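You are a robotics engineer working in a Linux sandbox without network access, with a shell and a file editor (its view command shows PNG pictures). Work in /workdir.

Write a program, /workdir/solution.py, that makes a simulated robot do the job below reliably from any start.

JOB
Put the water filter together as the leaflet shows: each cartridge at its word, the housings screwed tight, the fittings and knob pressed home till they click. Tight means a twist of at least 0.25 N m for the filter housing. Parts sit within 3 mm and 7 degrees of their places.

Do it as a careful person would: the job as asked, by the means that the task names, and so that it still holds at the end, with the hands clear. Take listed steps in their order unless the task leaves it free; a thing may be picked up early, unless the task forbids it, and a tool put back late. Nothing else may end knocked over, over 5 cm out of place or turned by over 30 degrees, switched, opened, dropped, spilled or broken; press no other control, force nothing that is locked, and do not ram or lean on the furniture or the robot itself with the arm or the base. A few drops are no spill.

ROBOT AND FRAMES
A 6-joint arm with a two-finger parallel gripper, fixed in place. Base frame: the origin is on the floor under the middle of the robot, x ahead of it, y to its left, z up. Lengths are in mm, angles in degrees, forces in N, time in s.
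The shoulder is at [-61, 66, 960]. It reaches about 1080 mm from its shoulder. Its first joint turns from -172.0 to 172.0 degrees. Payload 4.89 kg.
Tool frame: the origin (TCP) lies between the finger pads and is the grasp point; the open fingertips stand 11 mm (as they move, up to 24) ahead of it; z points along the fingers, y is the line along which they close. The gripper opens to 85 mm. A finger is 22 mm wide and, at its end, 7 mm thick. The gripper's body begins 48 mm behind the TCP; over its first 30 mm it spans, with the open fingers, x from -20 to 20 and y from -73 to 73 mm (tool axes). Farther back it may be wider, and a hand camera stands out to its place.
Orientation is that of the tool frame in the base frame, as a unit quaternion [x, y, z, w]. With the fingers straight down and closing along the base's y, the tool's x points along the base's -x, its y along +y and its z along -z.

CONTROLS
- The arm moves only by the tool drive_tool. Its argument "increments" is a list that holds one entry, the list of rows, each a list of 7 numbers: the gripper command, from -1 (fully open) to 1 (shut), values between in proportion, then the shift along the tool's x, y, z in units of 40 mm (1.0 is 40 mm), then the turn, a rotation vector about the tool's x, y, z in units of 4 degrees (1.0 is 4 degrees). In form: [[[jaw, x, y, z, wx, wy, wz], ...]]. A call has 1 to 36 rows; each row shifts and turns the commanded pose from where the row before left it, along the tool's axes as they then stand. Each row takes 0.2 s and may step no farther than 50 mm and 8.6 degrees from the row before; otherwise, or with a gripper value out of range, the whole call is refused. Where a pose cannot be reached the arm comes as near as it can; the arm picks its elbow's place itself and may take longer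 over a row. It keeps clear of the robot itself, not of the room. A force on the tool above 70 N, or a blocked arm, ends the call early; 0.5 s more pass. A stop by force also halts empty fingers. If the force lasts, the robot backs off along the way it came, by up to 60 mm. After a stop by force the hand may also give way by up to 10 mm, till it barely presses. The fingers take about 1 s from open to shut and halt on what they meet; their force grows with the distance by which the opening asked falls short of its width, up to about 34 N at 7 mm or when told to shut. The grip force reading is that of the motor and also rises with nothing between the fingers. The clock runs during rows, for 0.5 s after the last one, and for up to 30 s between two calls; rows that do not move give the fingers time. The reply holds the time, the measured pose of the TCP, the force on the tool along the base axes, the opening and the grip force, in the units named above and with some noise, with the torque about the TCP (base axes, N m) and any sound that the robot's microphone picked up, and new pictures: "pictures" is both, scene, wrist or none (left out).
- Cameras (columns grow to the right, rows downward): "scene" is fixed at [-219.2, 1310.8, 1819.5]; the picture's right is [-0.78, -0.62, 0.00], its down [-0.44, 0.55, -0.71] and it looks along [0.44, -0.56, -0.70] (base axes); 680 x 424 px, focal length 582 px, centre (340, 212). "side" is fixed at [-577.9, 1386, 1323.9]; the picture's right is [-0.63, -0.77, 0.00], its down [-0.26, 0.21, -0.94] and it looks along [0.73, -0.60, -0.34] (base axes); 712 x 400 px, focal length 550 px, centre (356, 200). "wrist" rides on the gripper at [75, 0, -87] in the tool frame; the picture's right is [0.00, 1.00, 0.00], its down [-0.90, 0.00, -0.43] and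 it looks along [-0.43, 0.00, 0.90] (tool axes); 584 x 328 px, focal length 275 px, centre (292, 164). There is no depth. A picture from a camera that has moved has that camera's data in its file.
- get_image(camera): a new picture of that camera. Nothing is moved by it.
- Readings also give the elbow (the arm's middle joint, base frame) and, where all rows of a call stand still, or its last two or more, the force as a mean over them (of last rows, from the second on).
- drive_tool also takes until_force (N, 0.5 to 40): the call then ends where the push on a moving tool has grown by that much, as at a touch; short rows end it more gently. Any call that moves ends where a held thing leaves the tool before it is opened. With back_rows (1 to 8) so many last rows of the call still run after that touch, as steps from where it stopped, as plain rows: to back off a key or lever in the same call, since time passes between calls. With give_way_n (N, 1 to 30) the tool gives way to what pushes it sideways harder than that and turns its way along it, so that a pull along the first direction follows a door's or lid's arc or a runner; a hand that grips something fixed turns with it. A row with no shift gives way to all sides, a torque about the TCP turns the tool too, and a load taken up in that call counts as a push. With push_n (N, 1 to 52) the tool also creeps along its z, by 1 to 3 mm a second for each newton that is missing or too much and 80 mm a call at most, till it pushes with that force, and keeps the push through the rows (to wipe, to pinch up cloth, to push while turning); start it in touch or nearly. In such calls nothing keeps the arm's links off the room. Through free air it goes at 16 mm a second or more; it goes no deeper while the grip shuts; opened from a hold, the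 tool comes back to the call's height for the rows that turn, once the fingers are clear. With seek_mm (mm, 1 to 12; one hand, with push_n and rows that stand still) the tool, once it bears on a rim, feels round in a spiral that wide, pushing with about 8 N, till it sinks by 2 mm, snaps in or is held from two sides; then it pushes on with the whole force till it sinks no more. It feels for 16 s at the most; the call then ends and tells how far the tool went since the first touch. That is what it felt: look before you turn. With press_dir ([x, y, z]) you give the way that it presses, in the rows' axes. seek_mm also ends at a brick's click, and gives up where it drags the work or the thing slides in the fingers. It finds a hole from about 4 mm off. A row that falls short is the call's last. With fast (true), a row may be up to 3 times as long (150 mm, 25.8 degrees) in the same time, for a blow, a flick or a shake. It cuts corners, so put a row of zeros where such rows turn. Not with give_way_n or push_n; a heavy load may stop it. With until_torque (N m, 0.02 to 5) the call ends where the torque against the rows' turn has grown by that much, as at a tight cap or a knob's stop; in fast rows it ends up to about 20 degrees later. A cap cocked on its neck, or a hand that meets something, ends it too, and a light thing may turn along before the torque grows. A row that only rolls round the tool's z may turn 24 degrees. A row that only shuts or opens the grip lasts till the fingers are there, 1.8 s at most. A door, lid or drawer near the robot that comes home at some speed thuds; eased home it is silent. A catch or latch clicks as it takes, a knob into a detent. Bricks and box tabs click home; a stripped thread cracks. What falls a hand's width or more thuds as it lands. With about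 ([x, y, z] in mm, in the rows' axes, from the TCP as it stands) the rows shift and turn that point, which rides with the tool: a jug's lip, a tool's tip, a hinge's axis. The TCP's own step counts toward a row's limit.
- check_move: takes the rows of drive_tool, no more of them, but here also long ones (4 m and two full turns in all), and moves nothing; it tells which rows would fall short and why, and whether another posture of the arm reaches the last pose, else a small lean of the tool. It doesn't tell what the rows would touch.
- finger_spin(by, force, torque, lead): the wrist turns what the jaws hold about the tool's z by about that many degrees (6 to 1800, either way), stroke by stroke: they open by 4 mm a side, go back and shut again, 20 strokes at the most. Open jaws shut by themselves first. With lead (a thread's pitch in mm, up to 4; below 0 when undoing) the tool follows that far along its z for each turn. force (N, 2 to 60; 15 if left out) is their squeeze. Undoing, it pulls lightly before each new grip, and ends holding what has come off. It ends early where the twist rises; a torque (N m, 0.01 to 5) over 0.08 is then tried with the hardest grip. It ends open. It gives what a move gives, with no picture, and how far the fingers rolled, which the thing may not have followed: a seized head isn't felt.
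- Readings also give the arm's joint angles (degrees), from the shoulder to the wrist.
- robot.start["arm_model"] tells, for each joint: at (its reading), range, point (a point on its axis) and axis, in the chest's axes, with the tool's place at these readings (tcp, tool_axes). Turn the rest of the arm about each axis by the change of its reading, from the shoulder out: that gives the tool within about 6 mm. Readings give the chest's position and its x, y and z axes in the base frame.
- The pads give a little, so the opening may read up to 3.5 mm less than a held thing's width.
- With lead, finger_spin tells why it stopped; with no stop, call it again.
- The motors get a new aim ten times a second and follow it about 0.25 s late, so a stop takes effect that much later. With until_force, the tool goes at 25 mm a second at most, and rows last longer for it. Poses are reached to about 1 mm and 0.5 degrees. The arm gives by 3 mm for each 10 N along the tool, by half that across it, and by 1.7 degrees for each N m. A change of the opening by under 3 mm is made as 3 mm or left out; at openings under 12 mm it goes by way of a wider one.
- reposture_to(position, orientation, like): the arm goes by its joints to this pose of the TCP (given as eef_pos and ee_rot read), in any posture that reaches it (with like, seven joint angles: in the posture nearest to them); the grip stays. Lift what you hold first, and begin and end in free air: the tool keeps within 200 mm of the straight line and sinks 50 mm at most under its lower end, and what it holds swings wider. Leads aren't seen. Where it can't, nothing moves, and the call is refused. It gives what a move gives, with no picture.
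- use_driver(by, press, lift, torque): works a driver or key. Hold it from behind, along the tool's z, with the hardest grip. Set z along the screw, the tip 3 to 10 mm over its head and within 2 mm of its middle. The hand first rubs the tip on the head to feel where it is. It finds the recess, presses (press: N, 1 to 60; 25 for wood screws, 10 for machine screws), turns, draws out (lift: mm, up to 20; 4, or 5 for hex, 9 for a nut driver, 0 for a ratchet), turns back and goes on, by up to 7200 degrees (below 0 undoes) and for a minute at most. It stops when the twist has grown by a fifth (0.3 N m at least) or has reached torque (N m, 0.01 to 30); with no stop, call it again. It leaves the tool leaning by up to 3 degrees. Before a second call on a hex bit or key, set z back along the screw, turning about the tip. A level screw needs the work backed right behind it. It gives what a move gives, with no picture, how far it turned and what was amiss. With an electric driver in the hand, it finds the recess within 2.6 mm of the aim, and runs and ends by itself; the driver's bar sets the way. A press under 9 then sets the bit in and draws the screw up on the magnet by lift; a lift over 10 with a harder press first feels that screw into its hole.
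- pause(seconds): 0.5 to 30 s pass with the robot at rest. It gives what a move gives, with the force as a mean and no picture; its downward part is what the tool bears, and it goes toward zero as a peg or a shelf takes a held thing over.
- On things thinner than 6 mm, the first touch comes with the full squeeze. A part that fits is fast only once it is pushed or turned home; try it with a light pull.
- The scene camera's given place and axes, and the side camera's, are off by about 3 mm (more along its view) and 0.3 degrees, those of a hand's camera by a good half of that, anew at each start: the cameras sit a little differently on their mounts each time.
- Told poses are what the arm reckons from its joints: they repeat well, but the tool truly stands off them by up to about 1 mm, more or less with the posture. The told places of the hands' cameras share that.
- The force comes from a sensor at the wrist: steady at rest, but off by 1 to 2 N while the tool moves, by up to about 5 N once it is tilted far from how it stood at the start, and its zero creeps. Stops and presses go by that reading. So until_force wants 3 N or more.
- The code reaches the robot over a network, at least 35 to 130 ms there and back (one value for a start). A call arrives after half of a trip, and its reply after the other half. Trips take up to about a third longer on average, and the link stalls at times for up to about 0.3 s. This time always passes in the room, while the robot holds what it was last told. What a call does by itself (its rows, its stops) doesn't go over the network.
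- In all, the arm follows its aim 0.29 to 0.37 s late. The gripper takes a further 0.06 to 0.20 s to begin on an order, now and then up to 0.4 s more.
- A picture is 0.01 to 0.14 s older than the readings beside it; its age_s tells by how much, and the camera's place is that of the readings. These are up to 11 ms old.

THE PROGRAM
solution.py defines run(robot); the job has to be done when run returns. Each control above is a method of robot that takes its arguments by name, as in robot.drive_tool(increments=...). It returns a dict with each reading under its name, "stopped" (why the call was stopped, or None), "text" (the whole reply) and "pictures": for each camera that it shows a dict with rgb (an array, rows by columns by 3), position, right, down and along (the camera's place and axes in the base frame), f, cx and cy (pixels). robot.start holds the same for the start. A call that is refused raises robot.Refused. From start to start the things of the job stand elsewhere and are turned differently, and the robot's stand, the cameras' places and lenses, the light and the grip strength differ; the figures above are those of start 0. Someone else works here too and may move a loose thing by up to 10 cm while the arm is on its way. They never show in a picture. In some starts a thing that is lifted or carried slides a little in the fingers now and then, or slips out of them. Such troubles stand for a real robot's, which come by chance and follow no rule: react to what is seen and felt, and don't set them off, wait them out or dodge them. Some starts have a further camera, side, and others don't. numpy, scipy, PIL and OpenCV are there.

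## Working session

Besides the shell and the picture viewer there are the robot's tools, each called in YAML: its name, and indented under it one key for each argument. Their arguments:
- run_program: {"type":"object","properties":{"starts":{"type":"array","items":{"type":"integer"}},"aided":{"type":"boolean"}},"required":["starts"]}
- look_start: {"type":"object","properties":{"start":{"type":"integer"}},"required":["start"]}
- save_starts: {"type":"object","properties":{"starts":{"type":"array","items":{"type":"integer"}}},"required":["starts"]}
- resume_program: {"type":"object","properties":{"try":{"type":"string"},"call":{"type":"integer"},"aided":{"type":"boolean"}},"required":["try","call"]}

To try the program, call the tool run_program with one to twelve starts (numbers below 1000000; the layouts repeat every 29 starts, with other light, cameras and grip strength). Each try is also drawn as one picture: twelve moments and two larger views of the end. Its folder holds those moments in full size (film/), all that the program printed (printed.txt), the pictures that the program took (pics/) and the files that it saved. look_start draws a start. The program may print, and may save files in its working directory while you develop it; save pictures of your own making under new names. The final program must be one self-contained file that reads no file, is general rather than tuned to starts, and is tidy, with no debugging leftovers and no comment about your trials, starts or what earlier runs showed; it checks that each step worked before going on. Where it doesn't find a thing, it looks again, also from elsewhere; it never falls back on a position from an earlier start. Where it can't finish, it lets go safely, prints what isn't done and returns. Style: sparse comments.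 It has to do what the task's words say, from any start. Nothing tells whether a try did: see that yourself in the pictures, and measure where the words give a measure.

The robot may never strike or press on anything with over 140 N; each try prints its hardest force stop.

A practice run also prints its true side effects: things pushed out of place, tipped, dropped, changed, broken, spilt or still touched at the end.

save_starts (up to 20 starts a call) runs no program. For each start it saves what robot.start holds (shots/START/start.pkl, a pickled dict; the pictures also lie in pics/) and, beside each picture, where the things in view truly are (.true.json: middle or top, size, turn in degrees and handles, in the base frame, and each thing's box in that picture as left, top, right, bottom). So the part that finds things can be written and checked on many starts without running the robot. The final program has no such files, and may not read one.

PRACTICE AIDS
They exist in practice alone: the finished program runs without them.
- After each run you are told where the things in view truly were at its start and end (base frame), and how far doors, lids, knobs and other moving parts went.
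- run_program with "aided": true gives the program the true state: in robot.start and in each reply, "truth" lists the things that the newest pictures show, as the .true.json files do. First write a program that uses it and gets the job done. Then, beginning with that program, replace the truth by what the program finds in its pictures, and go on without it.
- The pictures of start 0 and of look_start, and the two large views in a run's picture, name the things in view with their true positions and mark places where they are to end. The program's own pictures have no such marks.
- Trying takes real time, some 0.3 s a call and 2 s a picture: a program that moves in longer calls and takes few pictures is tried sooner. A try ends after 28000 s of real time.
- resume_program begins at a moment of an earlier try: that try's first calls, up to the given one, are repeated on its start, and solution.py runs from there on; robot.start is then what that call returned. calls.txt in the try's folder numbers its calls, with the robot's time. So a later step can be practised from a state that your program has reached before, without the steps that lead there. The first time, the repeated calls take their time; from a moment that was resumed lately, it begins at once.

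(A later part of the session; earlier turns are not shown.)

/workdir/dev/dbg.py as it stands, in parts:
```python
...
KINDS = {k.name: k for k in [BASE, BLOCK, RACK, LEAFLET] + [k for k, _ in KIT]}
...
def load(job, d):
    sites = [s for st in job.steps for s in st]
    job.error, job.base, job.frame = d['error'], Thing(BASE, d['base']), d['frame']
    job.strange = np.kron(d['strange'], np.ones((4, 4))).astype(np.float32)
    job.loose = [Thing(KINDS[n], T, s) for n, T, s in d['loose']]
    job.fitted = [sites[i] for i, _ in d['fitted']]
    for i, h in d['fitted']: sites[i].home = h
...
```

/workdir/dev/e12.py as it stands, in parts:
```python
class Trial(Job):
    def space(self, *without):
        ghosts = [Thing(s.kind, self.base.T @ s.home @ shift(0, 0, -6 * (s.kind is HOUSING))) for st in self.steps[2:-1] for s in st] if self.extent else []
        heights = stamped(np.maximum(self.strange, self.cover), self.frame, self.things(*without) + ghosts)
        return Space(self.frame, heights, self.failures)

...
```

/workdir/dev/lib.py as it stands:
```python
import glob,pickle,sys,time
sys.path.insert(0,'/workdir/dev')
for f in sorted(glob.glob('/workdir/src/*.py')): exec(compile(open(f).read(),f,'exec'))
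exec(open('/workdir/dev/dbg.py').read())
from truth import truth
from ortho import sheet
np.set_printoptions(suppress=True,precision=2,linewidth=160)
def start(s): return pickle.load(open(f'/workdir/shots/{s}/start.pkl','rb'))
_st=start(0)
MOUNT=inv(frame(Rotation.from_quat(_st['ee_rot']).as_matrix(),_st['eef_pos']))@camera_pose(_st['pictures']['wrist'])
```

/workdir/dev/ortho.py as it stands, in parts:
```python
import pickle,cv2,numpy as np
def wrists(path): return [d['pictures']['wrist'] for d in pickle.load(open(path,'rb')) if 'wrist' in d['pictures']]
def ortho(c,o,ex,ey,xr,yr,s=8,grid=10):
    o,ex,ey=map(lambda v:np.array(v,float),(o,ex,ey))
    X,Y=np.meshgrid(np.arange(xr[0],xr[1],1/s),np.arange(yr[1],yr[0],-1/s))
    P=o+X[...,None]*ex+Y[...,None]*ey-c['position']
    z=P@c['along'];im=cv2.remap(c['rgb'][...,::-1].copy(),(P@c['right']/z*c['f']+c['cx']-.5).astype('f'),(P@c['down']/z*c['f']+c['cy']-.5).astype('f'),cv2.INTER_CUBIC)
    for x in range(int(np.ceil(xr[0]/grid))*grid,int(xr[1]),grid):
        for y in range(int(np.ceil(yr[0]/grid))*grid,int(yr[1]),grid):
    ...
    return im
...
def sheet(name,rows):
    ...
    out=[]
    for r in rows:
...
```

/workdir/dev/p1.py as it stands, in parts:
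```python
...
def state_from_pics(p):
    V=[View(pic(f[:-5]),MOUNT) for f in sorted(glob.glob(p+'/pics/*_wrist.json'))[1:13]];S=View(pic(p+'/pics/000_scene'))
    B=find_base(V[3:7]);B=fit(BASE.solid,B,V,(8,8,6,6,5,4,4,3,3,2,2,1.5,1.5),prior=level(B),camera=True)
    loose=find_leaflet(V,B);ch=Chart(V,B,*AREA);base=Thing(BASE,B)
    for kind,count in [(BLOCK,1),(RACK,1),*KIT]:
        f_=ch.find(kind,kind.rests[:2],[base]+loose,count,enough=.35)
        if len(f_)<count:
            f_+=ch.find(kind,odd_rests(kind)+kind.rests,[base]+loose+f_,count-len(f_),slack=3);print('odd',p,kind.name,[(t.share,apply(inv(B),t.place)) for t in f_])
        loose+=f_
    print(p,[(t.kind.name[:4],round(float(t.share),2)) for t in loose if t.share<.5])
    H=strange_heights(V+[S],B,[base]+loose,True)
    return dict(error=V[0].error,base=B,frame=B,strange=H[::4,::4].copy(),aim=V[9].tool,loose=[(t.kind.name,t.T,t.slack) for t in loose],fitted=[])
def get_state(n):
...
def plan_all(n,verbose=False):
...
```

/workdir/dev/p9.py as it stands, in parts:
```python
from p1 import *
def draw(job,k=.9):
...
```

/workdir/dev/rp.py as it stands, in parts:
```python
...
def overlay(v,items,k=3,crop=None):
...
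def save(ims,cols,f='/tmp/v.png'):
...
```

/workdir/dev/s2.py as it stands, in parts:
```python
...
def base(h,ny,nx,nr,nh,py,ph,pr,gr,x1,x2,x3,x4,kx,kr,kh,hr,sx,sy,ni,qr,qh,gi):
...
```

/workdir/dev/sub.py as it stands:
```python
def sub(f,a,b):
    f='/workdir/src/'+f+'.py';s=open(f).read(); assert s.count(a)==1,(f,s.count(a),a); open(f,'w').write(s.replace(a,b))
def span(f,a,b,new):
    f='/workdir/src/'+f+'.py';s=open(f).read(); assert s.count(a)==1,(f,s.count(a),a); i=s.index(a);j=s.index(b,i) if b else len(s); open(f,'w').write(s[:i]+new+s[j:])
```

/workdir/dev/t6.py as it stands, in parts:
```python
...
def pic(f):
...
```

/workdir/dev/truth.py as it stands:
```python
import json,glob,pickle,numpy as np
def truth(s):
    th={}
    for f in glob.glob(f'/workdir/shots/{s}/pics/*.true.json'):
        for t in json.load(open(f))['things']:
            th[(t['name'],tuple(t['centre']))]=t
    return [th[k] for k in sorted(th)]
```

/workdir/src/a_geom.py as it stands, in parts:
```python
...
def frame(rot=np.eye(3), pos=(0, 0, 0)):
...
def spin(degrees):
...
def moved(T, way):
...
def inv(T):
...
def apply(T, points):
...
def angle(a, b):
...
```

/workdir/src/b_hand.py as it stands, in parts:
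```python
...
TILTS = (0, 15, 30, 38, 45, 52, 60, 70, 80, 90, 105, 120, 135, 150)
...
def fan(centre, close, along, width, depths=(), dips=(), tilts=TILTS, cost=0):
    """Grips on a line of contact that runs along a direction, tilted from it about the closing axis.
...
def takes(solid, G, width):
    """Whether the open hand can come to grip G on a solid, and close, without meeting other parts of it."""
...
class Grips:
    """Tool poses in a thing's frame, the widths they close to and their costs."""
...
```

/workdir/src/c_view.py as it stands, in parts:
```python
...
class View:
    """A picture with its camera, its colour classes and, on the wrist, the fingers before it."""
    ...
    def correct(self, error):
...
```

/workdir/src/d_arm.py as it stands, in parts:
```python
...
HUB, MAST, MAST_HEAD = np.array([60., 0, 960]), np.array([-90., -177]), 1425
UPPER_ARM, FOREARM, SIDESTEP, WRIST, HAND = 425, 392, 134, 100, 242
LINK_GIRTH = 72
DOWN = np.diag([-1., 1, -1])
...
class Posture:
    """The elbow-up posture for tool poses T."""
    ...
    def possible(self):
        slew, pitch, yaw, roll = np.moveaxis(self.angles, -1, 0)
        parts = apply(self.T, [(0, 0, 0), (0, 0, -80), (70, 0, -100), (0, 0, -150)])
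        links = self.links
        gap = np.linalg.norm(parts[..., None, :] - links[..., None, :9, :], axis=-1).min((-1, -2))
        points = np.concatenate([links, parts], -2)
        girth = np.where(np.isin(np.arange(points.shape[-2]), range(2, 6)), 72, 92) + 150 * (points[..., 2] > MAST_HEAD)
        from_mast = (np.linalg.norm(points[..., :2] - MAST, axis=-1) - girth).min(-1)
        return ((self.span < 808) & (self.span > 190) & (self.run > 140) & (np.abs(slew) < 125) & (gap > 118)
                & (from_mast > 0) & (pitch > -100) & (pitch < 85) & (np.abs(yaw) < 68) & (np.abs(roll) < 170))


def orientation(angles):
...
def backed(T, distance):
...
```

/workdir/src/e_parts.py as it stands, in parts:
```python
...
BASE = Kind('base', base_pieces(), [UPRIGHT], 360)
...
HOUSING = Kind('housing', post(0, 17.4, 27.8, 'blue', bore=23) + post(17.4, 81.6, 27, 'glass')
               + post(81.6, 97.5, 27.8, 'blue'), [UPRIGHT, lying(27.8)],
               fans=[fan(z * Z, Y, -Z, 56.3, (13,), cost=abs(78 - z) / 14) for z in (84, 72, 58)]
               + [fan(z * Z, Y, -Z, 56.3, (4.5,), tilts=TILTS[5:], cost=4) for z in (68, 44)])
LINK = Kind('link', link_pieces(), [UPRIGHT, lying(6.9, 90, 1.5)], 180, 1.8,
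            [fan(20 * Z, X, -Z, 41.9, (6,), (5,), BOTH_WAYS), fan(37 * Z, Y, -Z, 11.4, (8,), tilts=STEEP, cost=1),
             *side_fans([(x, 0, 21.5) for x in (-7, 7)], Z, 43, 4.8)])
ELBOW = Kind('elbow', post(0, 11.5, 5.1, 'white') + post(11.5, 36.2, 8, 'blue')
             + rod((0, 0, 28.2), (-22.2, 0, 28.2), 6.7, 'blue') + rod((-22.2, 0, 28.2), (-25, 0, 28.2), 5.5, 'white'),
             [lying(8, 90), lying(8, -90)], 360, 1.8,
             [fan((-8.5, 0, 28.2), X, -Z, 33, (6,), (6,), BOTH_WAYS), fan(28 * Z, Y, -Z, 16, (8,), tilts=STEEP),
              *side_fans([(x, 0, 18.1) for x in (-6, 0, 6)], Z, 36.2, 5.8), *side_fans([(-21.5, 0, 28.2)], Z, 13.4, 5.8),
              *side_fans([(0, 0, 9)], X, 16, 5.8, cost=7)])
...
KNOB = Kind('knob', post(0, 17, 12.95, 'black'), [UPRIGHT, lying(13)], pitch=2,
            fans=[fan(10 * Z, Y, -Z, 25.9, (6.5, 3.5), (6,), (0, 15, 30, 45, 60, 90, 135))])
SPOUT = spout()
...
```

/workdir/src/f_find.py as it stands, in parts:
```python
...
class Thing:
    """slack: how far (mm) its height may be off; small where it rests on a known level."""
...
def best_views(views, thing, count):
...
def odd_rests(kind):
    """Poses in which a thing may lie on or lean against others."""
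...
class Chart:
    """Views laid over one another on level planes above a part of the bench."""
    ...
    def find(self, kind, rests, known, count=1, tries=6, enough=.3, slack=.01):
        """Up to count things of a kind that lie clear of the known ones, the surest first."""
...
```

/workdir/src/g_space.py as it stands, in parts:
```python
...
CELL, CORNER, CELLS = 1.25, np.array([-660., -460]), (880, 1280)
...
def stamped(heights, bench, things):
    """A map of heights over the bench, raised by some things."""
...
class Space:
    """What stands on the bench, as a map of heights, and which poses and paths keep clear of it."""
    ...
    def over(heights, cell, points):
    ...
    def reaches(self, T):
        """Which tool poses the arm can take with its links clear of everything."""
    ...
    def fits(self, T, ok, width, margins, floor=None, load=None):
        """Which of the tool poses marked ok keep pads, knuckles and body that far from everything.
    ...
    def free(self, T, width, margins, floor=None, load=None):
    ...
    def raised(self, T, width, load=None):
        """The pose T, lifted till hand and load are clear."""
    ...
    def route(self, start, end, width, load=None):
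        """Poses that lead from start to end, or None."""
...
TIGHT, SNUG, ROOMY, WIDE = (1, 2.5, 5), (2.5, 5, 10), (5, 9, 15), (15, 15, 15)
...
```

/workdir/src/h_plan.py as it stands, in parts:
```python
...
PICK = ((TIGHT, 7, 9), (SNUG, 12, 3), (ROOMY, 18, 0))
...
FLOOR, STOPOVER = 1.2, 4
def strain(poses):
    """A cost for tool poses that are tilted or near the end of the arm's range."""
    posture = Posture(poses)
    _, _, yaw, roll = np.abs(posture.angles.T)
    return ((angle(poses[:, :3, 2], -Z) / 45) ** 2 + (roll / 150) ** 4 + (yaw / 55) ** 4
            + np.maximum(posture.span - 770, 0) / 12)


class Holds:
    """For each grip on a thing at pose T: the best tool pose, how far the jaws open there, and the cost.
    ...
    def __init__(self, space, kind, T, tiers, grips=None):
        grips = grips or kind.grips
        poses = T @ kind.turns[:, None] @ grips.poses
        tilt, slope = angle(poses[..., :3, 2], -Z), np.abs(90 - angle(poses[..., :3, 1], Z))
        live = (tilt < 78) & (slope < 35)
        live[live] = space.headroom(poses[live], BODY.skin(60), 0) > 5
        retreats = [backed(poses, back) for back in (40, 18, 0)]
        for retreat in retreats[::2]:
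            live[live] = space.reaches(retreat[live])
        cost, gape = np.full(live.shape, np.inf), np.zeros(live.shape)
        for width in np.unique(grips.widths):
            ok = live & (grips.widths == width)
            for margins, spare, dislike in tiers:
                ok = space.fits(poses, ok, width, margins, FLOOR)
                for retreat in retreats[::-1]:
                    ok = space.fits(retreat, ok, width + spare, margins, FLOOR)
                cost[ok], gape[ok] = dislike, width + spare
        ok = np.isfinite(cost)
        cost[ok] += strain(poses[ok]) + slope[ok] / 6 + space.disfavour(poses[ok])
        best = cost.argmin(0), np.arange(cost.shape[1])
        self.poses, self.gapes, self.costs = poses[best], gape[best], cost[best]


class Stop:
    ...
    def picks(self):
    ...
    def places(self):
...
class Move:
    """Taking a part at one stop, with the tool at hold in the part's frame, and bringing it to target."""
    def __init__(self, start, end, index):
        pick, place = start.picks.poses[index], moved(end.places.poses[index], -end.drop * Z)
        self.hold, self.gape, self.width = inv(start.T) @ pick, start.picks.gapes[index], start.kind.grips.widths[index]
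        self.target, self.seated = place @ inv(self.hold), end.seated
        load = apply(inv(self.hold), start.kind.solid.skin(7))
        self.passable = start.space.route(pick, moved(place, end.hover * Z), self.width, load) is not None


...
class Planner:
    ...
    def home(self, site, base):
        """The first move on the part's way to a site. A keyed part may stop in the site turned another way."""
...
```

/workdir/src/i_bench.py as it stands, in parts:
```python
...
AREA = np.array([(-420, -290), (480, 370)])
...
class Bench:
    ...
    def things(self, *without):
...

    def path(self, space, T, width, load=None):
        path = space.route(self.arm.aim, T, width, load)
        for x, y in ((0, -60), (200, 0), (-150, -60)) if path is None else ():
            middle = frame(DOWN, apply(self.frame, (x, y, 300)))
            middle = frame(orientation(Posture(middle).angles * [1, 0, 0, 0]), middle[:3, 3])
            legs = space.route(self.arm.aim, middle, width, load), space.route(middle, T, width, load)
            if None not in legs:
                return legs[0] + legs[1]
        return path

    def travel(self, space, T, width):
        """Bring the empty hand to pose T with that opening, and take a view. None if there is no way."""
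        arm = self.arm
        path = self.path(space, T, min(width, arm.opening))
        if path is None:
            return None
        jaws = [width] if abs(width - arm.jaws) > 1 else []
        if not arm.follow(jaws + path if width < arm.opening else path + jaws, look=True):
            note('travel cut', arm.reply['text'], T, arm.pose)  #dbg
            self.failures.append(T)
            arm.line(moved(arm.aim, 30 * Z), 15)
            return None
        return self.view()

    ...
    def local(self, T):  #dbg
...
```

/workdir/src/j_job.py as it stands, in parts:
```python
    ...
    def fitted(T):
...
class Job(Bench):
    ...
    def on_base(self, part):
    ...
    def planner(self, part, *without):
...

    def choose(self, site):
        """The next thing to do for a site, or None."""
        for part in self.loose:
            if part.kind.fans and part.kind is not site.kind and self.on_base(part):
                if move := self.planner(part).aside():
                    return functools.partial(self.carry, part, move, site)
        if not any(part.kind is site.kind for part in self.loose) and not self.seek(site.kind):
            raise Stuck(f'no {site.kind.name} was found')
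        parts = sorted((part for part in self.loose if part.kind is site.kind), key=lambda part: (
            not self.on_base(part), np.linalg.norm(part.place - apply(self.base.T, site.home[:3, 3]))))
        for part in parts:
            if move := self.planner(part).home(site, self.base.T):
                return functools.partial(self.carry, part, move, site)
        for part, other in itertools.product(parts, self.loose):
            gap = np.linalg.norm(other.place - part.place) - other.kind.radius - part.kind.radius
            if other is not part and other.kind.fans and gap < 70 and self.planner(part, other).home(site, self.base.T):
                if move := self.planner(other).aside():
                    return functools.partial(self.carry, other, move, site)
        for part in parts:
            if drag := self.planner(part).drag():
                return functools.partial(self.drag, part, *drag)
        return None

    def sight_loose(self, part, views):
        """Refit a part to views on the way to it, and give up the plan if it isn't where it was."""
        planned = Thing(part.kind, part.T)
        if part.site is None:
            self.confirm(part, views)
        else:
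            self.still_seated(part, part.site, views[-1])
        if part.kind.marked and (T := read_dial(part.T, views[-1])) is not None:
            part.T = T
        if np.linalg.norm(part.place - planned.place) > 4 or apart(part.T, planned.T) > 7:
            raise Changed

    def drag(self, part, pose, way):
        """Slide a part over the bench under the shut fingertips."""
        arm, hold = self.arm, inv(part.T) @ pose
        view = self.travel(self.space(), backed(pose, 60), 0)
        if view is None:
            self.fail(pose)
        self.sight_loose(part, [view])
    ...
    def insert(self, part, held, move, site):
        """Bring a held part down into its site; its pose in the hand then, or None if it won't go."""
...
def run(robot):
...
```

View /tmp/v.png

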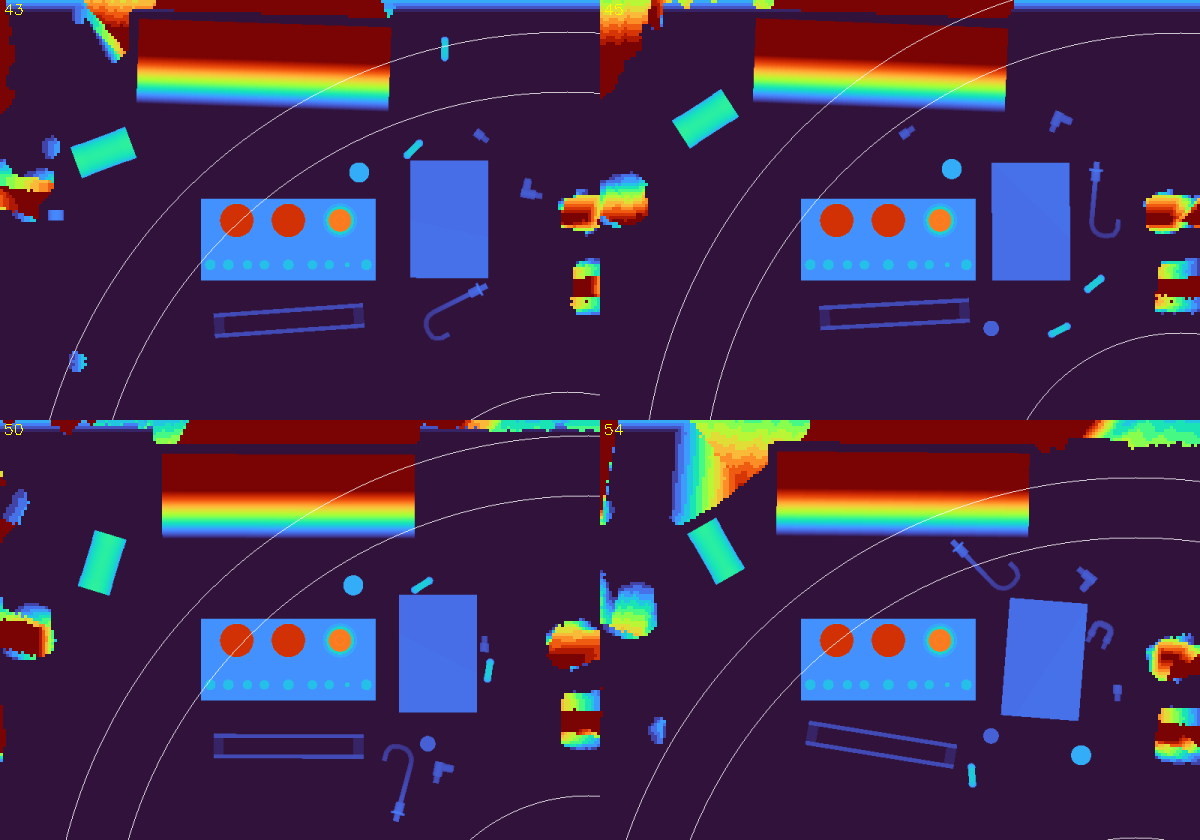

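```bash
cd /workdir/dev; cat > p10.py <<'E'
from p1 import *
def setup(n,done):
    d=get_state(n);job=Job(Dummy);load(job,d);job.arm.aim=d['aim'];job.extent=[Thing(t.kind,t.T) for t in job.things()]
    sites=[s for st in job.steps for s in st]
    for i in done:
        s=sites[i];c=[t for t in job.loose if t.kind is s.kind]
        job.loose.remove(min(c,key=lambda t:np.linalg.norm(t.place-HUB)));job.fitted.append(s)
    return job,sites
if __name__=='__main__':
  G=Grips([g for z in (14,28,44,58,72,84) for g in fan(z*Z,Y,-Z,56.3,(4.5,),tilts=(30,45,60,70,80,90,100,110,120,135,150)) if takes(HOUSING.solid,*g[:2])])
  for n in (43,45,50,54):
    job,sites=setup(n,range(8));part=max((t for t in job.loose if t.kind is HOUSING),key=lambda t:np.linalg.norm(t.place-HUB))
    sp=job.space(part);P=(part.T@spin(np.arange(0,360,5))[:,None]@G.poses).reshape(-1,4,4)
    tilt,slope=angle(P[:,:3,2],-Z),np.abs(90-angle(P[:,:3,1],Z));ok=(tilt<78)&(slope<50);P,tilt,slope=P[ok],tilt[ok],slope[ok]
    po=Posture(P);fits=sp.fits(P,np.ones(len(P),bool),63.3,TIGHT,FLOOR);lk=sp.over(sp.for_links,8*CELL,apply(sp.to_bench,po.links))
    print(n,len(P),'span<808',(po.span<808).sum(),'poss',po.possible().sum(),'+fits',(po.possible()&fits).sum(),'+links',(po.possible()&fits&(lk>0)).sum())
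    idx=np.flatnonzero(fits&(np.abs(po.angles[:,3])<170));
    for i in idx[np.argsort(po.span[idx])][:4]: print('  span %.0f tilt %.0f slope %.0f links %.0f'%(po.span[i],tilt[i],slope[i],lk[i]),po.angles[i].round(),'z',apply(inv(part.T)@P[i],15.5*Z).round())
    idx=np.flatnonzero(fits&po.possible());
    for i in idx[np.argsort(-lk[idx])][:2]: print('  L span %.0f tilt %.0f slope %.0f links %.0f'%(po.span[i],tilt[i],slope[i],lk[i]),po.angles[i].round(),'z',apply(inv(part.T)@P[i],15.5*Z).round())
E
OMP_NUM_THREADS=1 python p10.py; tail -n +16 /tmp/pb.txt | cut -c1-300
```

```text
43 2200 span<808 224 poss 224 +fits 46 +links 0
  span 784 tilt 41 slope 30 links -58 [ -57.  -35.   23. -102.] z [ 0. -0. 14.]
  span 784 tilt 41 slope 30 links -58 [-57. -35.  23.  78.] z [ 0. -0. 14.]
  span 788 tilt 36 slope 35 links -33 [ -51.  -36.   -1. -105.] z [ 0. -0. 14.]
  span 788 tilt 36 slope 35 links -33 [-51. -36.  -1.  75.] z [ 0. -0. 14.]
  L span 805 tilt 31 slope 30 links -14 [-50. -31.   0.  74.] z [ 0. -0. 28.]
  L span 805 tilt 31 slope 30 links -14 [ -50.  -31.    0. -106.] z [ 0. -0. 28.]
45 2200 span<808 240 poss 240 +fits 67 +links 2
  span 777 tilt 36 slope 35 links -44 [-51. -36.   6.  85.] z [ 0. -0. 14.]
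  span 777 tilt 36 slope 35 links -44 [-51. -36.   6. -95.] z [ 0. -0. 14.]
  span 781 tilt 36 slope 35 links -44 [-50. -36.   6. -96.] z [ 0. -0. 28.]
  span 781 tilt 36 slope 35 links -44 [-50. -36.   6.  84.] z [ 0. -0. 28.]
  L span 800 tilt 32 slope 25 links 5 [-54. -26.  19. -93.] z [ 0. -0. 14.]
  L span 803 tilt 38 slope 25 links 0 [-56. -26.  29. -92.] z [ 0. -0. 28.]
50 2200 span<808 78 poss 78 +fits 0 +links 0
  span 808 tilt 36 slope 35 links -34 [-48. -35.   8. -65.] z [ 0.  0. 14.]
  span 808 tilt 36 slope 35 links -34 [-48. -35.   8. 115.] z [ 0.  0. 14.]
  span 813 tilt 36 slope 35 links -38 [-49. -35.   9. -64.] z [ 0.  0. 28.]
  span 813 tilt 36 slope 35 links -38 [-49. -35.   9. 116.] z [ 0.  0. 28.]
54 2200 span<808 308 poss 241 +fits 92 +links 1
  span 745 tilt 60 slope 10 links -142 [-52. -60.   1. 169.] z [ 0. -0. 84.]
  span 749 tilt 47 slope 15 links -78 [-54. -46.   8. -13.] z [ 0. -0. 84.]
  span 749 tilt 47 slope 15 links -78 [-54. -46.   8. 167.] z [ 0. -0. 84.]
  span 751 tilt 46 slope 10 links -74 [-52. -46.   4. -10.] z [ 0. -0. 84.]
  L span 807 tilt 28 slope 20 links 2 [-56. -21.  19.  -8.] z [ 0. -0. 84.]
  L span 804 tilt 32 slope 25 links -7 [-57. -22.  24.  -8.] z [ 0. -0. 84.]
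81 23 hous>table(17,21/15,w56) stop>table(12,0/0,w16) elbo>table(22,0/0,w33) elbo>port(15,52/37,w33) spou>table(13,25/25,w16) | 21 moves 19s
/workdir/runs/020_start82 []
82 24 hous>table(15,29/30,w56) stop>table(18,14/14,w16) elbo>table(25,0/0,w33) elbo>port(16,37/52,w33) spou>port(15,24/69,w9) | 21 moves 17s
```

```bash
cd /workdir/dev; cat > /tmp/ed.py <<'E'
import sys; sys.path.insert(0,'/workdir/dev')
from sub import *
sub('d_arm','LINK_GIRTH = 72','LINK_GIRTH = 62')
sub('d_arm','self.span < 808','self.span < 812')
sub('h_plan','(slope < 35)','(slope < 39)')
sub('e_parts',"""tilts=TILTS[5:], cost=4) for z in (68, 44)])""","""tilts=TILTS[5:], cost=4) for z in (68, 44)]
               + [[(spin(7.5) @ G, *rest) for G, *rest in fan(z * Z, Y, -Z, 56.3, (3.5,), tilts=range(60, 121, 15), cost=8)]
                  for z in (11, 87)])""")
sub('j_job','''    def choose(self, site):
        """The next thing to do for a site, or None."""
        for part in self.loose:
            if part.kind.fans and part.kind is not site.kind and self.on_base(part):
''','''    def shut_in(self, part):
        """Whether a far part would be out of reach over what is fitted by the time that its turn comes."""
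        if np.linalg.norm((part.place - HUB)[:2]) < 900:
            return False
        sites = [site for step in self.steps for site in step]
        last = max(i for i, site in enumerate(sites) if site.kind is part.kind)
        things = [thing for thing in self.things() if not thing.kind.fans]
        things += [Thing(site.kind, self.base.T @ site.home) for site in sites[:last]]
        space = Space(self.frame, stamped(self.strange, self.frame, things))
        return Holds(space, part.kind, part.T, PICK).costs.min() > 16

    def choose(self, site):
        """The next thing to do for a site, or None."""
        for part in self.loose:
            if part.kind.fans and (part.kind is not site.kind and self.on_base(part) or self.shut_in(part)):
''')
E
python /tmp/ed.py; export OMP_NUM_THREADS=1; (python p1.py "[43,45,35]" > /tmp/pa.txt 2>&1 &); python p1.py "[50,54,29]" 2>&1 | cut -c1-400; sleep 20; cut -c1-400 /tmp/pa.txt; tail -n 1 /tmp/pb.txt
```

```text
50 21 hous>table(33,37/7,w56) hous(14,24/70,w56)NOPATH hous(15,24/70,w56)NOPATH link>table(9,0/0,w11) stop>table(18,15/0,w28) elbo>port(17,37/52,w33) | 20 moves 18s
54 25 hous>table(14,15/0,w56) DRAG link [-34. -29.   0.] stop>table(19,0/0,w28) elbo>table(26,0/0,w36) elbo>port(16,45/44,w33) | 21 moves 22s
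29 0 hous>table(11,29/29,w56) hous(4,38/52,w56)NOPATH stop>table(16,9/9,w16) elbo>port(17,37/52,w33) spou>table(15,4/4,w9) spou(7,49/45,w9)NOPATH | 20 moves 22s
43 14 hous>table(29,26/16,w56,6s) stop(13,29/60,w16) elbo>table(24,29/29,w33) elbo>port(16,44/45,w33) FAIL knob
45 16 hous>table(13,30/29,w56) hous>table(24,30/0,w56) stop>table(14,0/0,w16) elbo>port(17,30/59,w33) | 20 moves 23s
35 6 stop(15,37/52,w16) elbo>port(17,30/59,w33) | 17 moves 12s
84 26 hous>table(11,29/29,w56) hous>table(11,14/15,w56) link>table(9,14/14,w11) stop>table(16,0/0,w16) elbo>table(23,0/0,w33) elbo>port(16,38/52,w33) spou>table(15,25/26,w16) | 23 moves 22s
```

```bash
cd /workdir/dev; cat > p11.py <<'E'
from p1 import *
import p1
orig=Job.path
def path(self,space,T,width,load=None):
    p=orig(self,space,T,width,load)
    if p is None:
        for name,P in (('from',self.arm.aim),('to',T)):
            po=Posture(P);R=space.raised(P,width);print(name,apply(inv(self.frame),P[:3,3]).round(),'ang',po.angles.round(),'span %.0f run %.0f'%(po.span,po.run),'raised',R[2,3]-P[2,3],[bool(space.free(P,width,m)[0]) for m in (TIGHT,SNUG,WIDE)])
            Q=moved(P,np.outer(range(0,200,20),Z));print('  up possible',Posture(Q).possible().astype(int),'reach',space.reaches(Q).astype(int),'wide',space.free(Q,width,WIDE).astype(int))
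            for x, y in ((0, -60), (200, 0), (-150, -60)):
                middle = frame(DOWN, apply(self.frame, (x, y, 300)));middle = frame(orientation(Posture(middle).angles * [1, 0, 0, 0]), middle[:3, 3])
                print('  via',space.route(P,middle,width) is not None,end='')
            print()
    return p
Job.path=path
for n in eval(sys.argv[1]): plan_all(n)
E
OMP_NUM_THREADS=1 python p11.py "[50,29]" | cut -c1-200
```

```text
from [ 93.  20. 151.] ang [-65. -15.   1.   5.] span 527 run 508 raised 0.0 [True, True, True]
  up possible [1 1 1 1 1 1 1 1 1 1] reach [1 1 1 1 1 1 1 1 1 1] wide [1 1 1 1 1 1 1 1 1 1]
  via True  via True  via True
to [ -4. 136.  97.] ang [-57.  17. -18.   6.] span 814 run 804 raised 0.0 [False, False, False]
  up possible [0 0 0 0 0 0 0 0 0 0] reach [0 0 0 0 0 0 0 0 0 0] wide [0 0 0 0 0 0 0 0 0 0]
  via True  via True  via True
from [-86. -22. 155.] ang [-38. -47. -43. -32.] span 575 run 574 raised 0.0 [True, True, True]
  up possible [1 1 1 1 1 1 1 1 1 1] reach [1 1 1 1 1 1 1 1 1 1] wide [1 1 1 1 1 1 1 1 1 1]
  via True  via True  via True
to [-300. -142.   97.] ang [-28.   5. -24.  40.] span 814 run 807 raised 0.0 [False, False, False]
  up possible [0 0 0 0 0 0 0 0 0 0] reach [0 0 0 0 0 0 0 0 0 0] wide [0 0 0 0 0 0 0 0 0 0]
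  via True  via True  via True
50 21 hous>table(33,37/7,w56) hous(14,24/70,w56)NOPATH hous(15,24/70,w56)NOPATH link>table(9,0/0,w11) stop>table(18,15/0,w28) elbo>port(17,37/52,w33) | 20 moves 25s
from [-100.  -21.  155.] ang [ 67.  -9. -51. 101.] span 618 run 615 raised 0.0 [True, True, True]
  up possible [1 1 1 1 1 1 1 1 1 1] reach [1 1 1 1 1 1 1 1 1 1] wide [1 1 1 1 1 1 1 1 1 1]
  via False  via False  via False
to [350. 214.  83.] ang [ -8.   6.  38. -81.] span 454 run 450 raised 0.0 [True, True, True]
  up possible [1 1 1 1 1 1 1 1 1 1] reach [1 1 1 1 1 1 1 1 1 1] wide [1 1 1 1 1 1 1 1 1 1]
  via True  via True  via True
from [-265. -130.   58.] ang [ 67.  -0.  -4. -67.] span 750 run 746 raised 0.0 [True, True, True]
  up possible [1 1 1 1 1 1 1 1 1 1] reach [1 1 1 1 1 1 1 1 1 1] wide [1 1 1 1 1 1 1 1 1 1]
  via True  via True  via True
to [-265. -202.   69.] ang [ 82.  -6. -49. 100.] span 722 run 722 raised 0.0 [True, True, True]
  up possible [1 1 1 1 1 1 1 1 1 1] reach [1 1 1 1 1 1 1 1 1 1] wide [1 1 1 1 1 1 1 1 1 1]
  via False  via False  via False
29 0 hous>table(11,29/29,w56) hous(4,38/52,w56)NOPATH stop>table(16,9/9,w16) elbo>port(17,37/52,w33) spou>table(15,4/4,w9) spou(7,49/45,w9)NOPATH | 20 moves 21s
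```

```bash
cd /workdir/dev; cat > /tmp/ed.py <<'E'
import sys; sys.path.insert(0,'/workdir/dev')
from sub import *
span('i_bench','    def path(self','    def travel(','''    def path(self, space, T, width, load=None):
        return space.way(self.arm.aim, T, width, load)

''')
sub('g_space','''        return None


TIGHT''','''        return None

    def way(self, start, end, width, load=None):
        """A route, if need be by a place high over the bench where the hand hangs straight and rolls round."""
        if (path := self.route(start, end, width, load)) is not None:
            return path
        for place in apply(self.bench, [(0, -60, 300), (200, 0, 300), (-150, -60, 300)]):
            slew = Posture(frame(DOWN, place)).angles[0]
            stages = [start, *(frame(orientation(np.array([slew, 0, 0, Posture(T).angles[3]])), place) for T in (start, end)), end]
            path = []
            for A, B in zip(stages, stages[1:]):
                if (leg := self.route(A, B, width, load)) is None:
                    break
                path += leg
            else:
                return path
        return None


TIGHT''')
sub('h_plan','''        retreats = [backed(poses, back) for back in (40, 18, 0)]
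        for retreat in retreats[::2]:
            live[live] = space.reaches(retreat[live])
''','''        for back in (0, 66):
            live[live] = space.reaches(backed(poses[live], back))
''')
sub('h_plan','''                for retreat in retreats[::-1]:
                    ok = space.fits(retreat, ok, width + spare, margins, FLOOR)
''','''                for retreat in retreats:
                    ok = space.fits(retreat, ok, width + spare, margins, FLOOR)
''')
sub('h_plan','''        cost, gape = np.full''','''        retreats = [backed(poses, back) for back in (0, 18, 40)]
        cost, gape = np.full''')
sub('h_plan','np.maximum(posture.span - 770, 0) / 12','np.maximum(posture.span - 765, 0) / 10')
E
python /tmp/ed.py;  OMP_NUM_THREADS=1 python p11.py "[50,29]" | cut -c1-200
```

```text
50 21 hous>table(34,37/7,w56) hous>table(10,0/0,w56) hous>table(10,14/15,w56) link>table(9,0/0,w11) stop>table(18,15/0,w28) elbo>port(17,37/52,w33) | 22 moves 23s
29 0 hous>table(11,29/29,w56) stop>table(19,0/0,w16,4s) elbo>port(18,29/60,w33) spou>table(15,4/4,w9) | 20 moves 22s
```

```bash
cd /workdir/dev; cat > p12.py <<'E'
from p9 import *
from p10 import setup
import rp
job,sites=setup(61,range(12));s=sites[12]
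part=[t for t in job.loose if t.kind is ELBOW][0]
im=draw(job,1.);rp.save([im],1)
print(apply(inv(job.frame),part.place),apply(inv(job.frame),HUB),job.local(part.T))
for way in ([0,0,0],[8,44,0],[31,83,0]):
    p=Thing(ELBOW,moved(part.T,np.array(way)));job.loose.remove(part);job.loose.append(p);part0=part
    pl=job.planner(p);c=pl.start.picks.costs;print(way,apply(inv(job.frame),p.place).round(),[(int(i),int(c[i])) for i in np.flatnonzero(np.isfinite(c))])
    for i in np.flatnonzero(np.isfinite(c))[:3]:
        P=pl.start.picks.poses[i];po=Posture(moved(P,np.outer(range(0,200,20),Z)));print(po.angles[0].round(),po.run.round()[0],po.possible().astype(int),pl.space.reaches(po.T).astype(int))
    job.loose.remove(p);job.loose.append(part)
E
OMP_NUM_THREADS=1 python p12.py
```

```text
[249.87 -87.74   8.  ] [ 403.76 -462.42  219.76] (array([233.9, -75.7,   8. ]), 'tilt', 90.0, 'yaw', -62.2)
[0, 0, 0] [250. -88.   8.] []
[8, 44, 0] [ 241. -132.    8.] [(32, 0), (33, 0), (34, 1), (35, 1), (37, 0), (39, 1), (41, 9), (43, 10), (116, 0), (117, 0), (118, 0), (119, 0), (120, 0), (121, 0), (122, 1), (123, 0), (124, 3), (125, 3), (126, 0), (127, 0), (128, 0), (129, 0), (130, 3), (131, 3), (132, 1), (133, 0), (134, 9), (135, 9), (136, 0), (137, 0), (138, 0), (139, 0), (140, 9), (141, 9), (142, 1), (143, 0), (176, 0), (177, 0), (178, 0), (179, 0), (180, 0), (181, 0), (182, 0), (183, 0), (192, 3), (193, 4), (196, 3), (197, 4)]
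[-85.  -0.  -0.  24.] 232.0 [1 1 1 1 1 1 1 1 1 1] [1 1 1 1 1 1 1 1 1 1]
[-85.  -0.  -0.  24.] 232.0 [1 1 1 1 1 1 1 1 1 1] [1 1 1 1 1 1 1 1 1 1]
[ -85.   -0.   -0. -156.] 232.0 [1 1 1 1 1 1 1 1 1 1] [1 1 1 1 1 1 1 1 1 1]
[31, 83, 0] [ 218. -170.    8.] [(32, 0), (33, 0), (34, 1), (35, 1), (37, 0), (39, 1), (41, 0), (43, 2), (45, 4), (116, 3), (117, 3), (118, 0), (119, 0), (120, 3), (121, 3), (122, 1), (123, 0), (126, 3), (127, 3), (128, 0), (129, 0), (130, 3), (131, 3), (132, 1), (133, 0), (134, 9), (135, 9), (136, 3), (137, 3), (138, 0), (139, 0), (140, 3), (141, 3), (142, 1), (143, 0), (144, 3), (145, 3), (176, 0), (177, 0), (178, 0), (179, 0), (180, 0), (181, 0), (182, 3), (183, 3), (192, 0), (193, 1), (196, 3), (197, 4)]
[-80.  -0.  -0.  19.] 208.0 [1 1 1 1 1 1 1 1 1 1] [1 1 1 1 1 1 1 1 1 1]
[-80.  -0.  -0.  19.] 208.0 [1 1 1 1 1 1 1 1 1 1] [1 1 1 1 1 1 1 1 1 1]
[ -80.   -0.   -0. -161.] 208.0 [1 1 1 1 1 1 1 1 1 1] [1 1 1 1 1 1 1 1 1 1]
```

View /tmp/v.png

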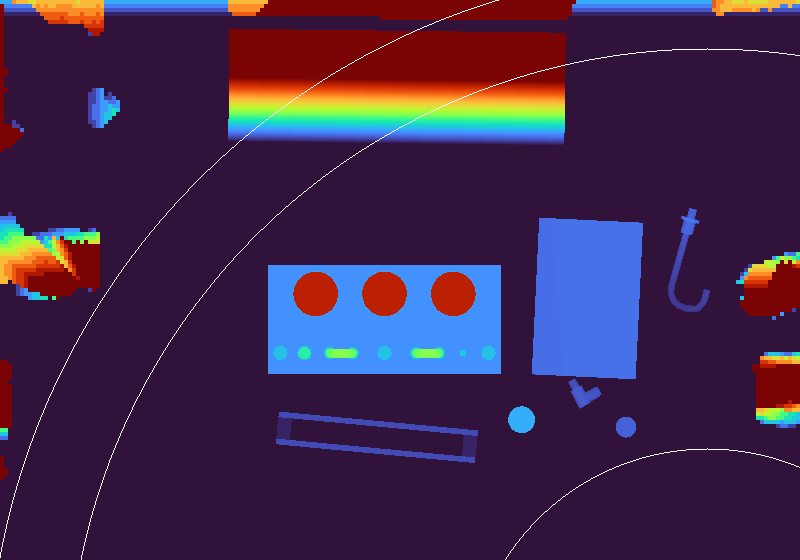

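```bash
cd /workdir/dev; cat > p12.py <<'E'
from p9 import *
from p10 import setup
import lib
job,sites=setup(61,range(12));s=sites[12]
part=[t for t in job.loose if t.kind is ELBOW][0];part.T=moved(part.T,np.array([8,44,0]))
o=Move.__init__
def init(self,start,end,index):
    o(self,start,end,index);a,b=Posture(start.picks.poses[index]),Posture(end.places.poses[index])
    print(index,self.passable,apply(inv(job.frame),a.T[:3,3]).round(),a.angles.round(),a.run.round(),apply(inv(job.frame),b.T[:3,3]).round(),b.angles.round(),b.run.round())
Move.__init__=init
pl=job.planner(part);t=time.time();print(pl.home(s,job.base.T),time.time()-t)
E
OMP_NUM_THREADS=1 python p12.py | tail -22
```

```text
15 False [301. 181.  26.] [-80. -30. -35. 135.] 466.0 [-149.  -49.   68.] [ -33.   11.  -44. -105.] 624.0
32 True [ 246. -141.   25.] [-85.  -0.  -0.  24.] 232.0 [104. 144.  25.] [ -75.    0.   -0. -105.] 563.0
13 False [ 95. 144.  26.] [ -61.   25.  -39. -127.] 671.0 [-138.  -60.   68.] [-36. -31. -35. 136.] 488.0
32 True [ 246. -141.   25.] [-85.  -0.  -0.  24.] 232.0 [104. 144.  25.] [ -75.    0.   -0. -105.] 563.0
13 False [ 95. 144.  26.] [ -61.   25.  -39. -127.] 671.0 [-148.  -33.   68.] [-39.  38. -27.  31.] 751.0
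32 True [ 246. -141.   25.] [-85.  -0.  -0.  24.] 232.0 [307. 187.  25.] [-93.  -0.  -0. -42.] 543.0
15 False [301. 181.  26.] [-80. -30. -35. 135.] 466.0 [-148.  -33.   68.] [ -39.   38.  -27. -149.] 751.0
32 True [ 246. -141.   25.] [-85.  -0.  -0.  24.] 232.0 [304. 194.  25.] [-92.  -0.  -0. -87.] 551.0
27 False [299. 194.  28.] [-85.   2. -20.  85.] 570.0 [-150.  -50.   64.] [ -29.   36.  -65. -129.] 665.0
32 True [ 246. -141.   25.] [-85.  -0.  -0.  24.] 232.0 [-206. -136.   25.] [-39.   0.  -0. -51.] 578.0
11 False [-206. -146.   25.] [-23. -28. -46. 126.] 519.0 [-138.  -59.   69.] [-37. -26. -29. -45.] 494.0
32 True [ 246. -141.   25.] [-85.  -0.  -0.  24.] 232.0 [-206. -136.   25.] [-39.   0.  -0. -51.] 578.0
7 False [-206. -147.   23.] [-22. -33. -53. 129.] 520.0 [-138.  -57.   71.] [-40. -20. -22. -46.] 504.0
32 True [ 246. -141.   25.] [-85.  -0.  -0.  24.] 232.0 [-206. -136.   25.] [-39.   0.  -0. -51.] 578.0
11 False [-206. -146.   25.] [-23. -28. -46. 126.] 519.0 [-148.  -48.   69.] [ -35.    7.  -37. -102.] 615.0
32 True [ 246. -141.   25.] [-85.  -0.  -0.  24.] 232.0 [-206. -136.   25.] [-39.   0.  -0. -51.] 578.0
11 False [-206. -146.   25.] [-23. -28. -46. 126.] 519.0 [-147.  -33.   69.] [ -40.   31.  -24. -146.] 724.0
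32 True [ 246. -141.   25.] [-85.  -0.  -0.  24.] 232.0 [-206. -136.   25.] [-39.   0.  -0. -51.] 578.0
7 False [-206. -147.   23.] [-22. -33. -53. 129.] 520.0 [-147.  -47.   71.] [-38.   4. -30. -98.] 604.0
32 True [ 246. -141.   25.] [-85.  -0.  -0.  24.] 232.0 [-206. -136.   25.] [-39.   0.  -0. -51.] 578.0
7 False [-206. -147.   23.] [-22. -33. -53. 129.] 520.0 [-145.  -33.   71.] [ -42.   23.  -20. -142.] 692.0
None 9.04018235206604
```

```bash
cd /workdir/dev; python - <<'E'
from sub import *
sub('h_plan','start.space.route(pick','start.space.way(pick')
E
OMP_NUM_THREADS=1 python p12.py | tail -4; python - <<'E'
from rp import *
import glob
fs=sorted(glob.glob('/workdir/runs/020_start75/pics/*_wrist.png'));print(len(fs))
d=pickle.load(open('states/75.pkl','rb'));B=d['base'];print([(n,apply(inv(B),T[:3,3]).round()) for n,T,s in d['loose'] if n in('knob','spout','block')])
ims=[cv2.imread(f) for f in (fs[2],fs[3],fs[4],fs[13])];save(ims,2)
E
```

```text
32 True [ 246. -141.   25.] [-85.  -0.  -0.  24.] 232.0 [307. 187.  25.] [-93.  -0.  -0. -42.] 543.0
19 True [302. 182.  27.] [-82. -25. -29. 134.] 471.0 [-138.  -61.   66.] [-34. -36. -41. -42.] 485.0
<lib.Move object at 0x7f196a59a270> 1.5816445350646973
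13
[('block', array([244., -13.,  -0.])), ('knob', array([-141., -135.,   -0.]))]Traceback (most recent call last):
  File "<stdin>", line 5, in <module>
IndexError: list index out of range
```

View /tmp/v.png

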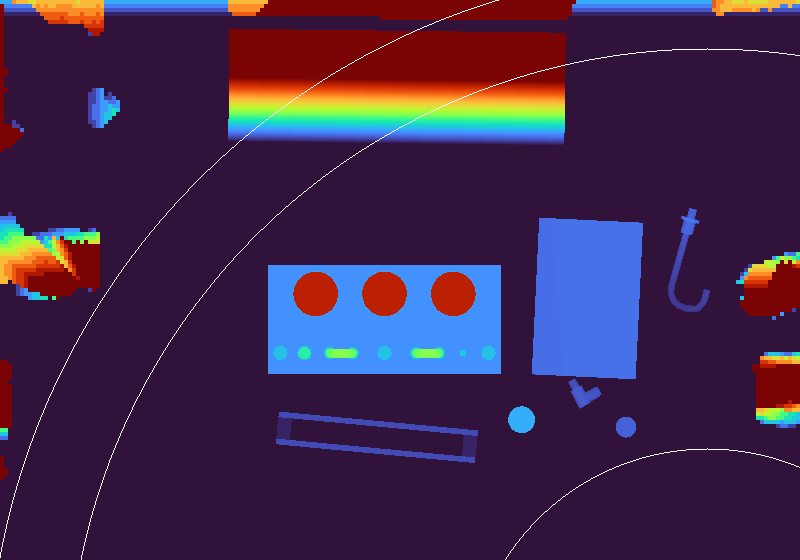

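```bash
cd /workdir/dev; python - <<'E'
from rp import *
import glob
fs=sorted(glob.glob('/workdir/runs/020_start75/pics/*_wrist.png'))
ims=[cv2.imread(f) for f in (fs[1],fs[2],fs[3],fs[4])];save(ims,2)
E
```

```text
(no output)
```

View /tmp/v.png

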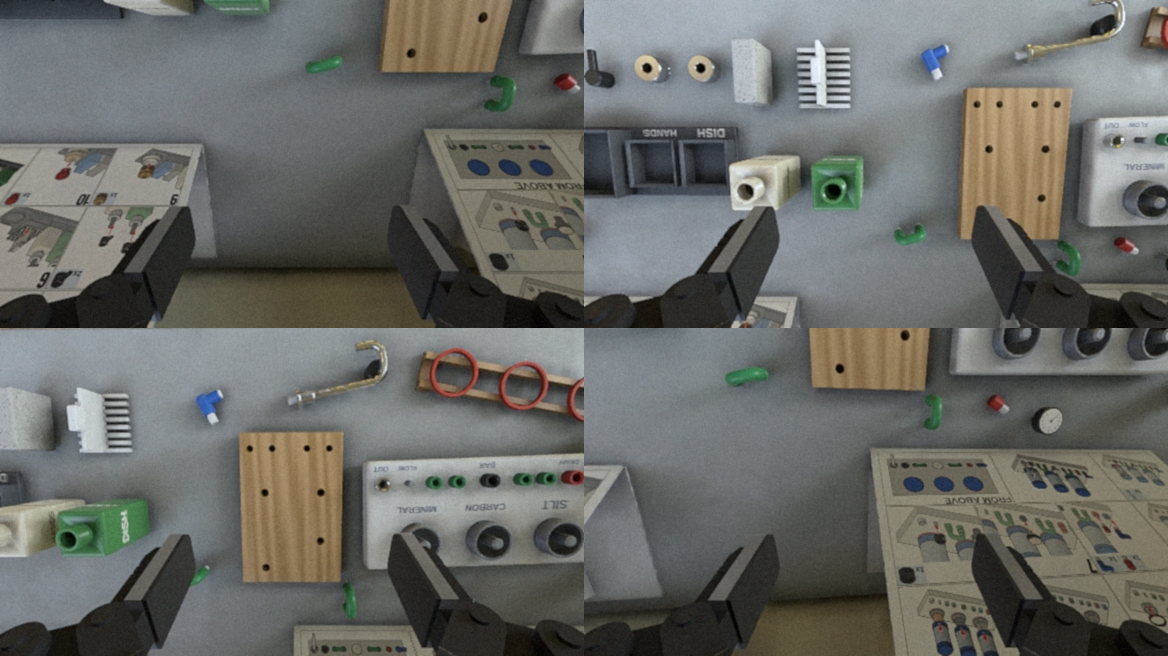

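```bash
cd /workdir/dev; cat > p13.py <<'E'
from p1 import *
import rp
p='/workdir/runs/020_start75';d=get_state(75);B=d['base']
V=[View(pic(f[:-5]),MOUNT) for f in sorted(glob.glob(p+'/pics/*_wrist.json'))[1:13]]
for v in V: v.correct(d['error'])
known=[Thing(BASE,B)]+[Thing(KINDS[n],T) for n,T,s in d['loose'] if n not in('knob','spout')]
ch=Chart(V,B,*AREA)
for rests,sl in ((SPOUT.rests,.01),(SPOUT.rests,3),(odd_rests(SPOUT),3)):
    f=ch.find(SPOUT,rests,known,1,slack=sl,enough=.2);print([(round(t.share,2),(inv(B)@t.T)[:3,2:].T.round(2)) for t in f],Chart.log[:6])
    if f: last=f[0]
ims=[rp.overlay(v,[(SPOUT.solid,last.T,(0,0,255))],3,(480,300)) for v in best_views(V,last,4)];rp.save(ims,2)
for kn in (known,known+[last]):
    f=ch.find(KNOB,KNOB.rests,kn,2,enough=.2);print([(round(t.share,2),apply(inv(B),t.place).round()) for t in f],Chart.log[:8])
E
OMP_NUM_THREADS=1 python p13.py | sed 's/np.float64//g;s/array//g'
```

```text
[((0.34), ([[  -0.98,   -0.19,   -0.07],
       [ 242.46, -149.92,   12.3 ]]))] [((0.3), 0.4, ([153., 147.,   8.])), ((0.27), 0.39, ([152., 150.,   8.])), ((0.3), 0.36, ([185., 145.,   8.])), ((0.2), 0.33, ([-423.,   52.,    8.])), ((0.34), 0.33, ([ 184., -180.,    8.])), ((0.26), 0.33, ([ 39., 146.,   8.]))]
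[((0.35), ([[  -0.98,   -0.19,   -0.04],
       [ 243.19, -149.99,   11.71]]))] [((0.28), 0.4, ([153., 147.,   9.])), ((0.27), 0.39, ([152., 150.,   8.])), ((0.25), 0.36, ([185., 146.,   9.])), ((0.2), 0.33, ([-424.,   52.,    7.])), ((0.35), 0.33, ([ 185., -180.,    9.])), ((0.26), 0.33, ([ 39., 147.,   7.]))]
[((0.29), ([[ -0.96,  -0.03,   0.28],
       [215.26, 166.4 ,   8.41]]))] [((0.14), 0.44, ([-413.,  169.,   91.])), ((0.29), 0.44, ([-85., -47.,  31.])), ((0.25), 0.43, ([ 458., -116.,   92.])), ((0.21), 0.42, ([472., -98.,  93.])), ((0.28), 0.41, ([162., 142.,  29.])), ((0.29), 0.4, ([155., 146.,  27.]))]
[((0.35), ([-141., -135.,    8.])), ((0.28), ([  43., -174.,    8.]))] [((0.19), 0.78, ([  -8., -163.,    9.])), ((0.17), 0.74, ([  -5., -165.,   13.])), ((0.25), 0.7, ([ -92., -147.,   13.])), ((0.24), 0.69, ([ -92., -146.,    8.])), ((0.18), 0.68, ([  27., -170.,    8.])), ((0.2), 0.67, ([ -38., -157.,    8.])), ((0.17), 0.66, ([ -39., -159.,   13.])), ((0.28), 0.66, ([  43., -174.,    8.]))]
[((0.35), ([-141., -135.,    8.])), ((0.28), ([  43., -174.,    8.]))] [((0.19), 0.78, ([  -8., -163.,    9.])), ((0.17), 0.74, ([  -5., -165.,   13.])), ((0.25), 0.7, ([ -92., -147.,   13.])), ((0.24), 0.69, ([ -92., -146.,    8.])), ((0.18), 0.68, ([  27., -170.,    8.])), ((0.2), 0.67, ([ -38., -157.,    8.])), ((0.17), 0.66, ([ -39., -159.,   13.])), ((0.28), 0.66, ([  43., -174.,    8.]))]
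```

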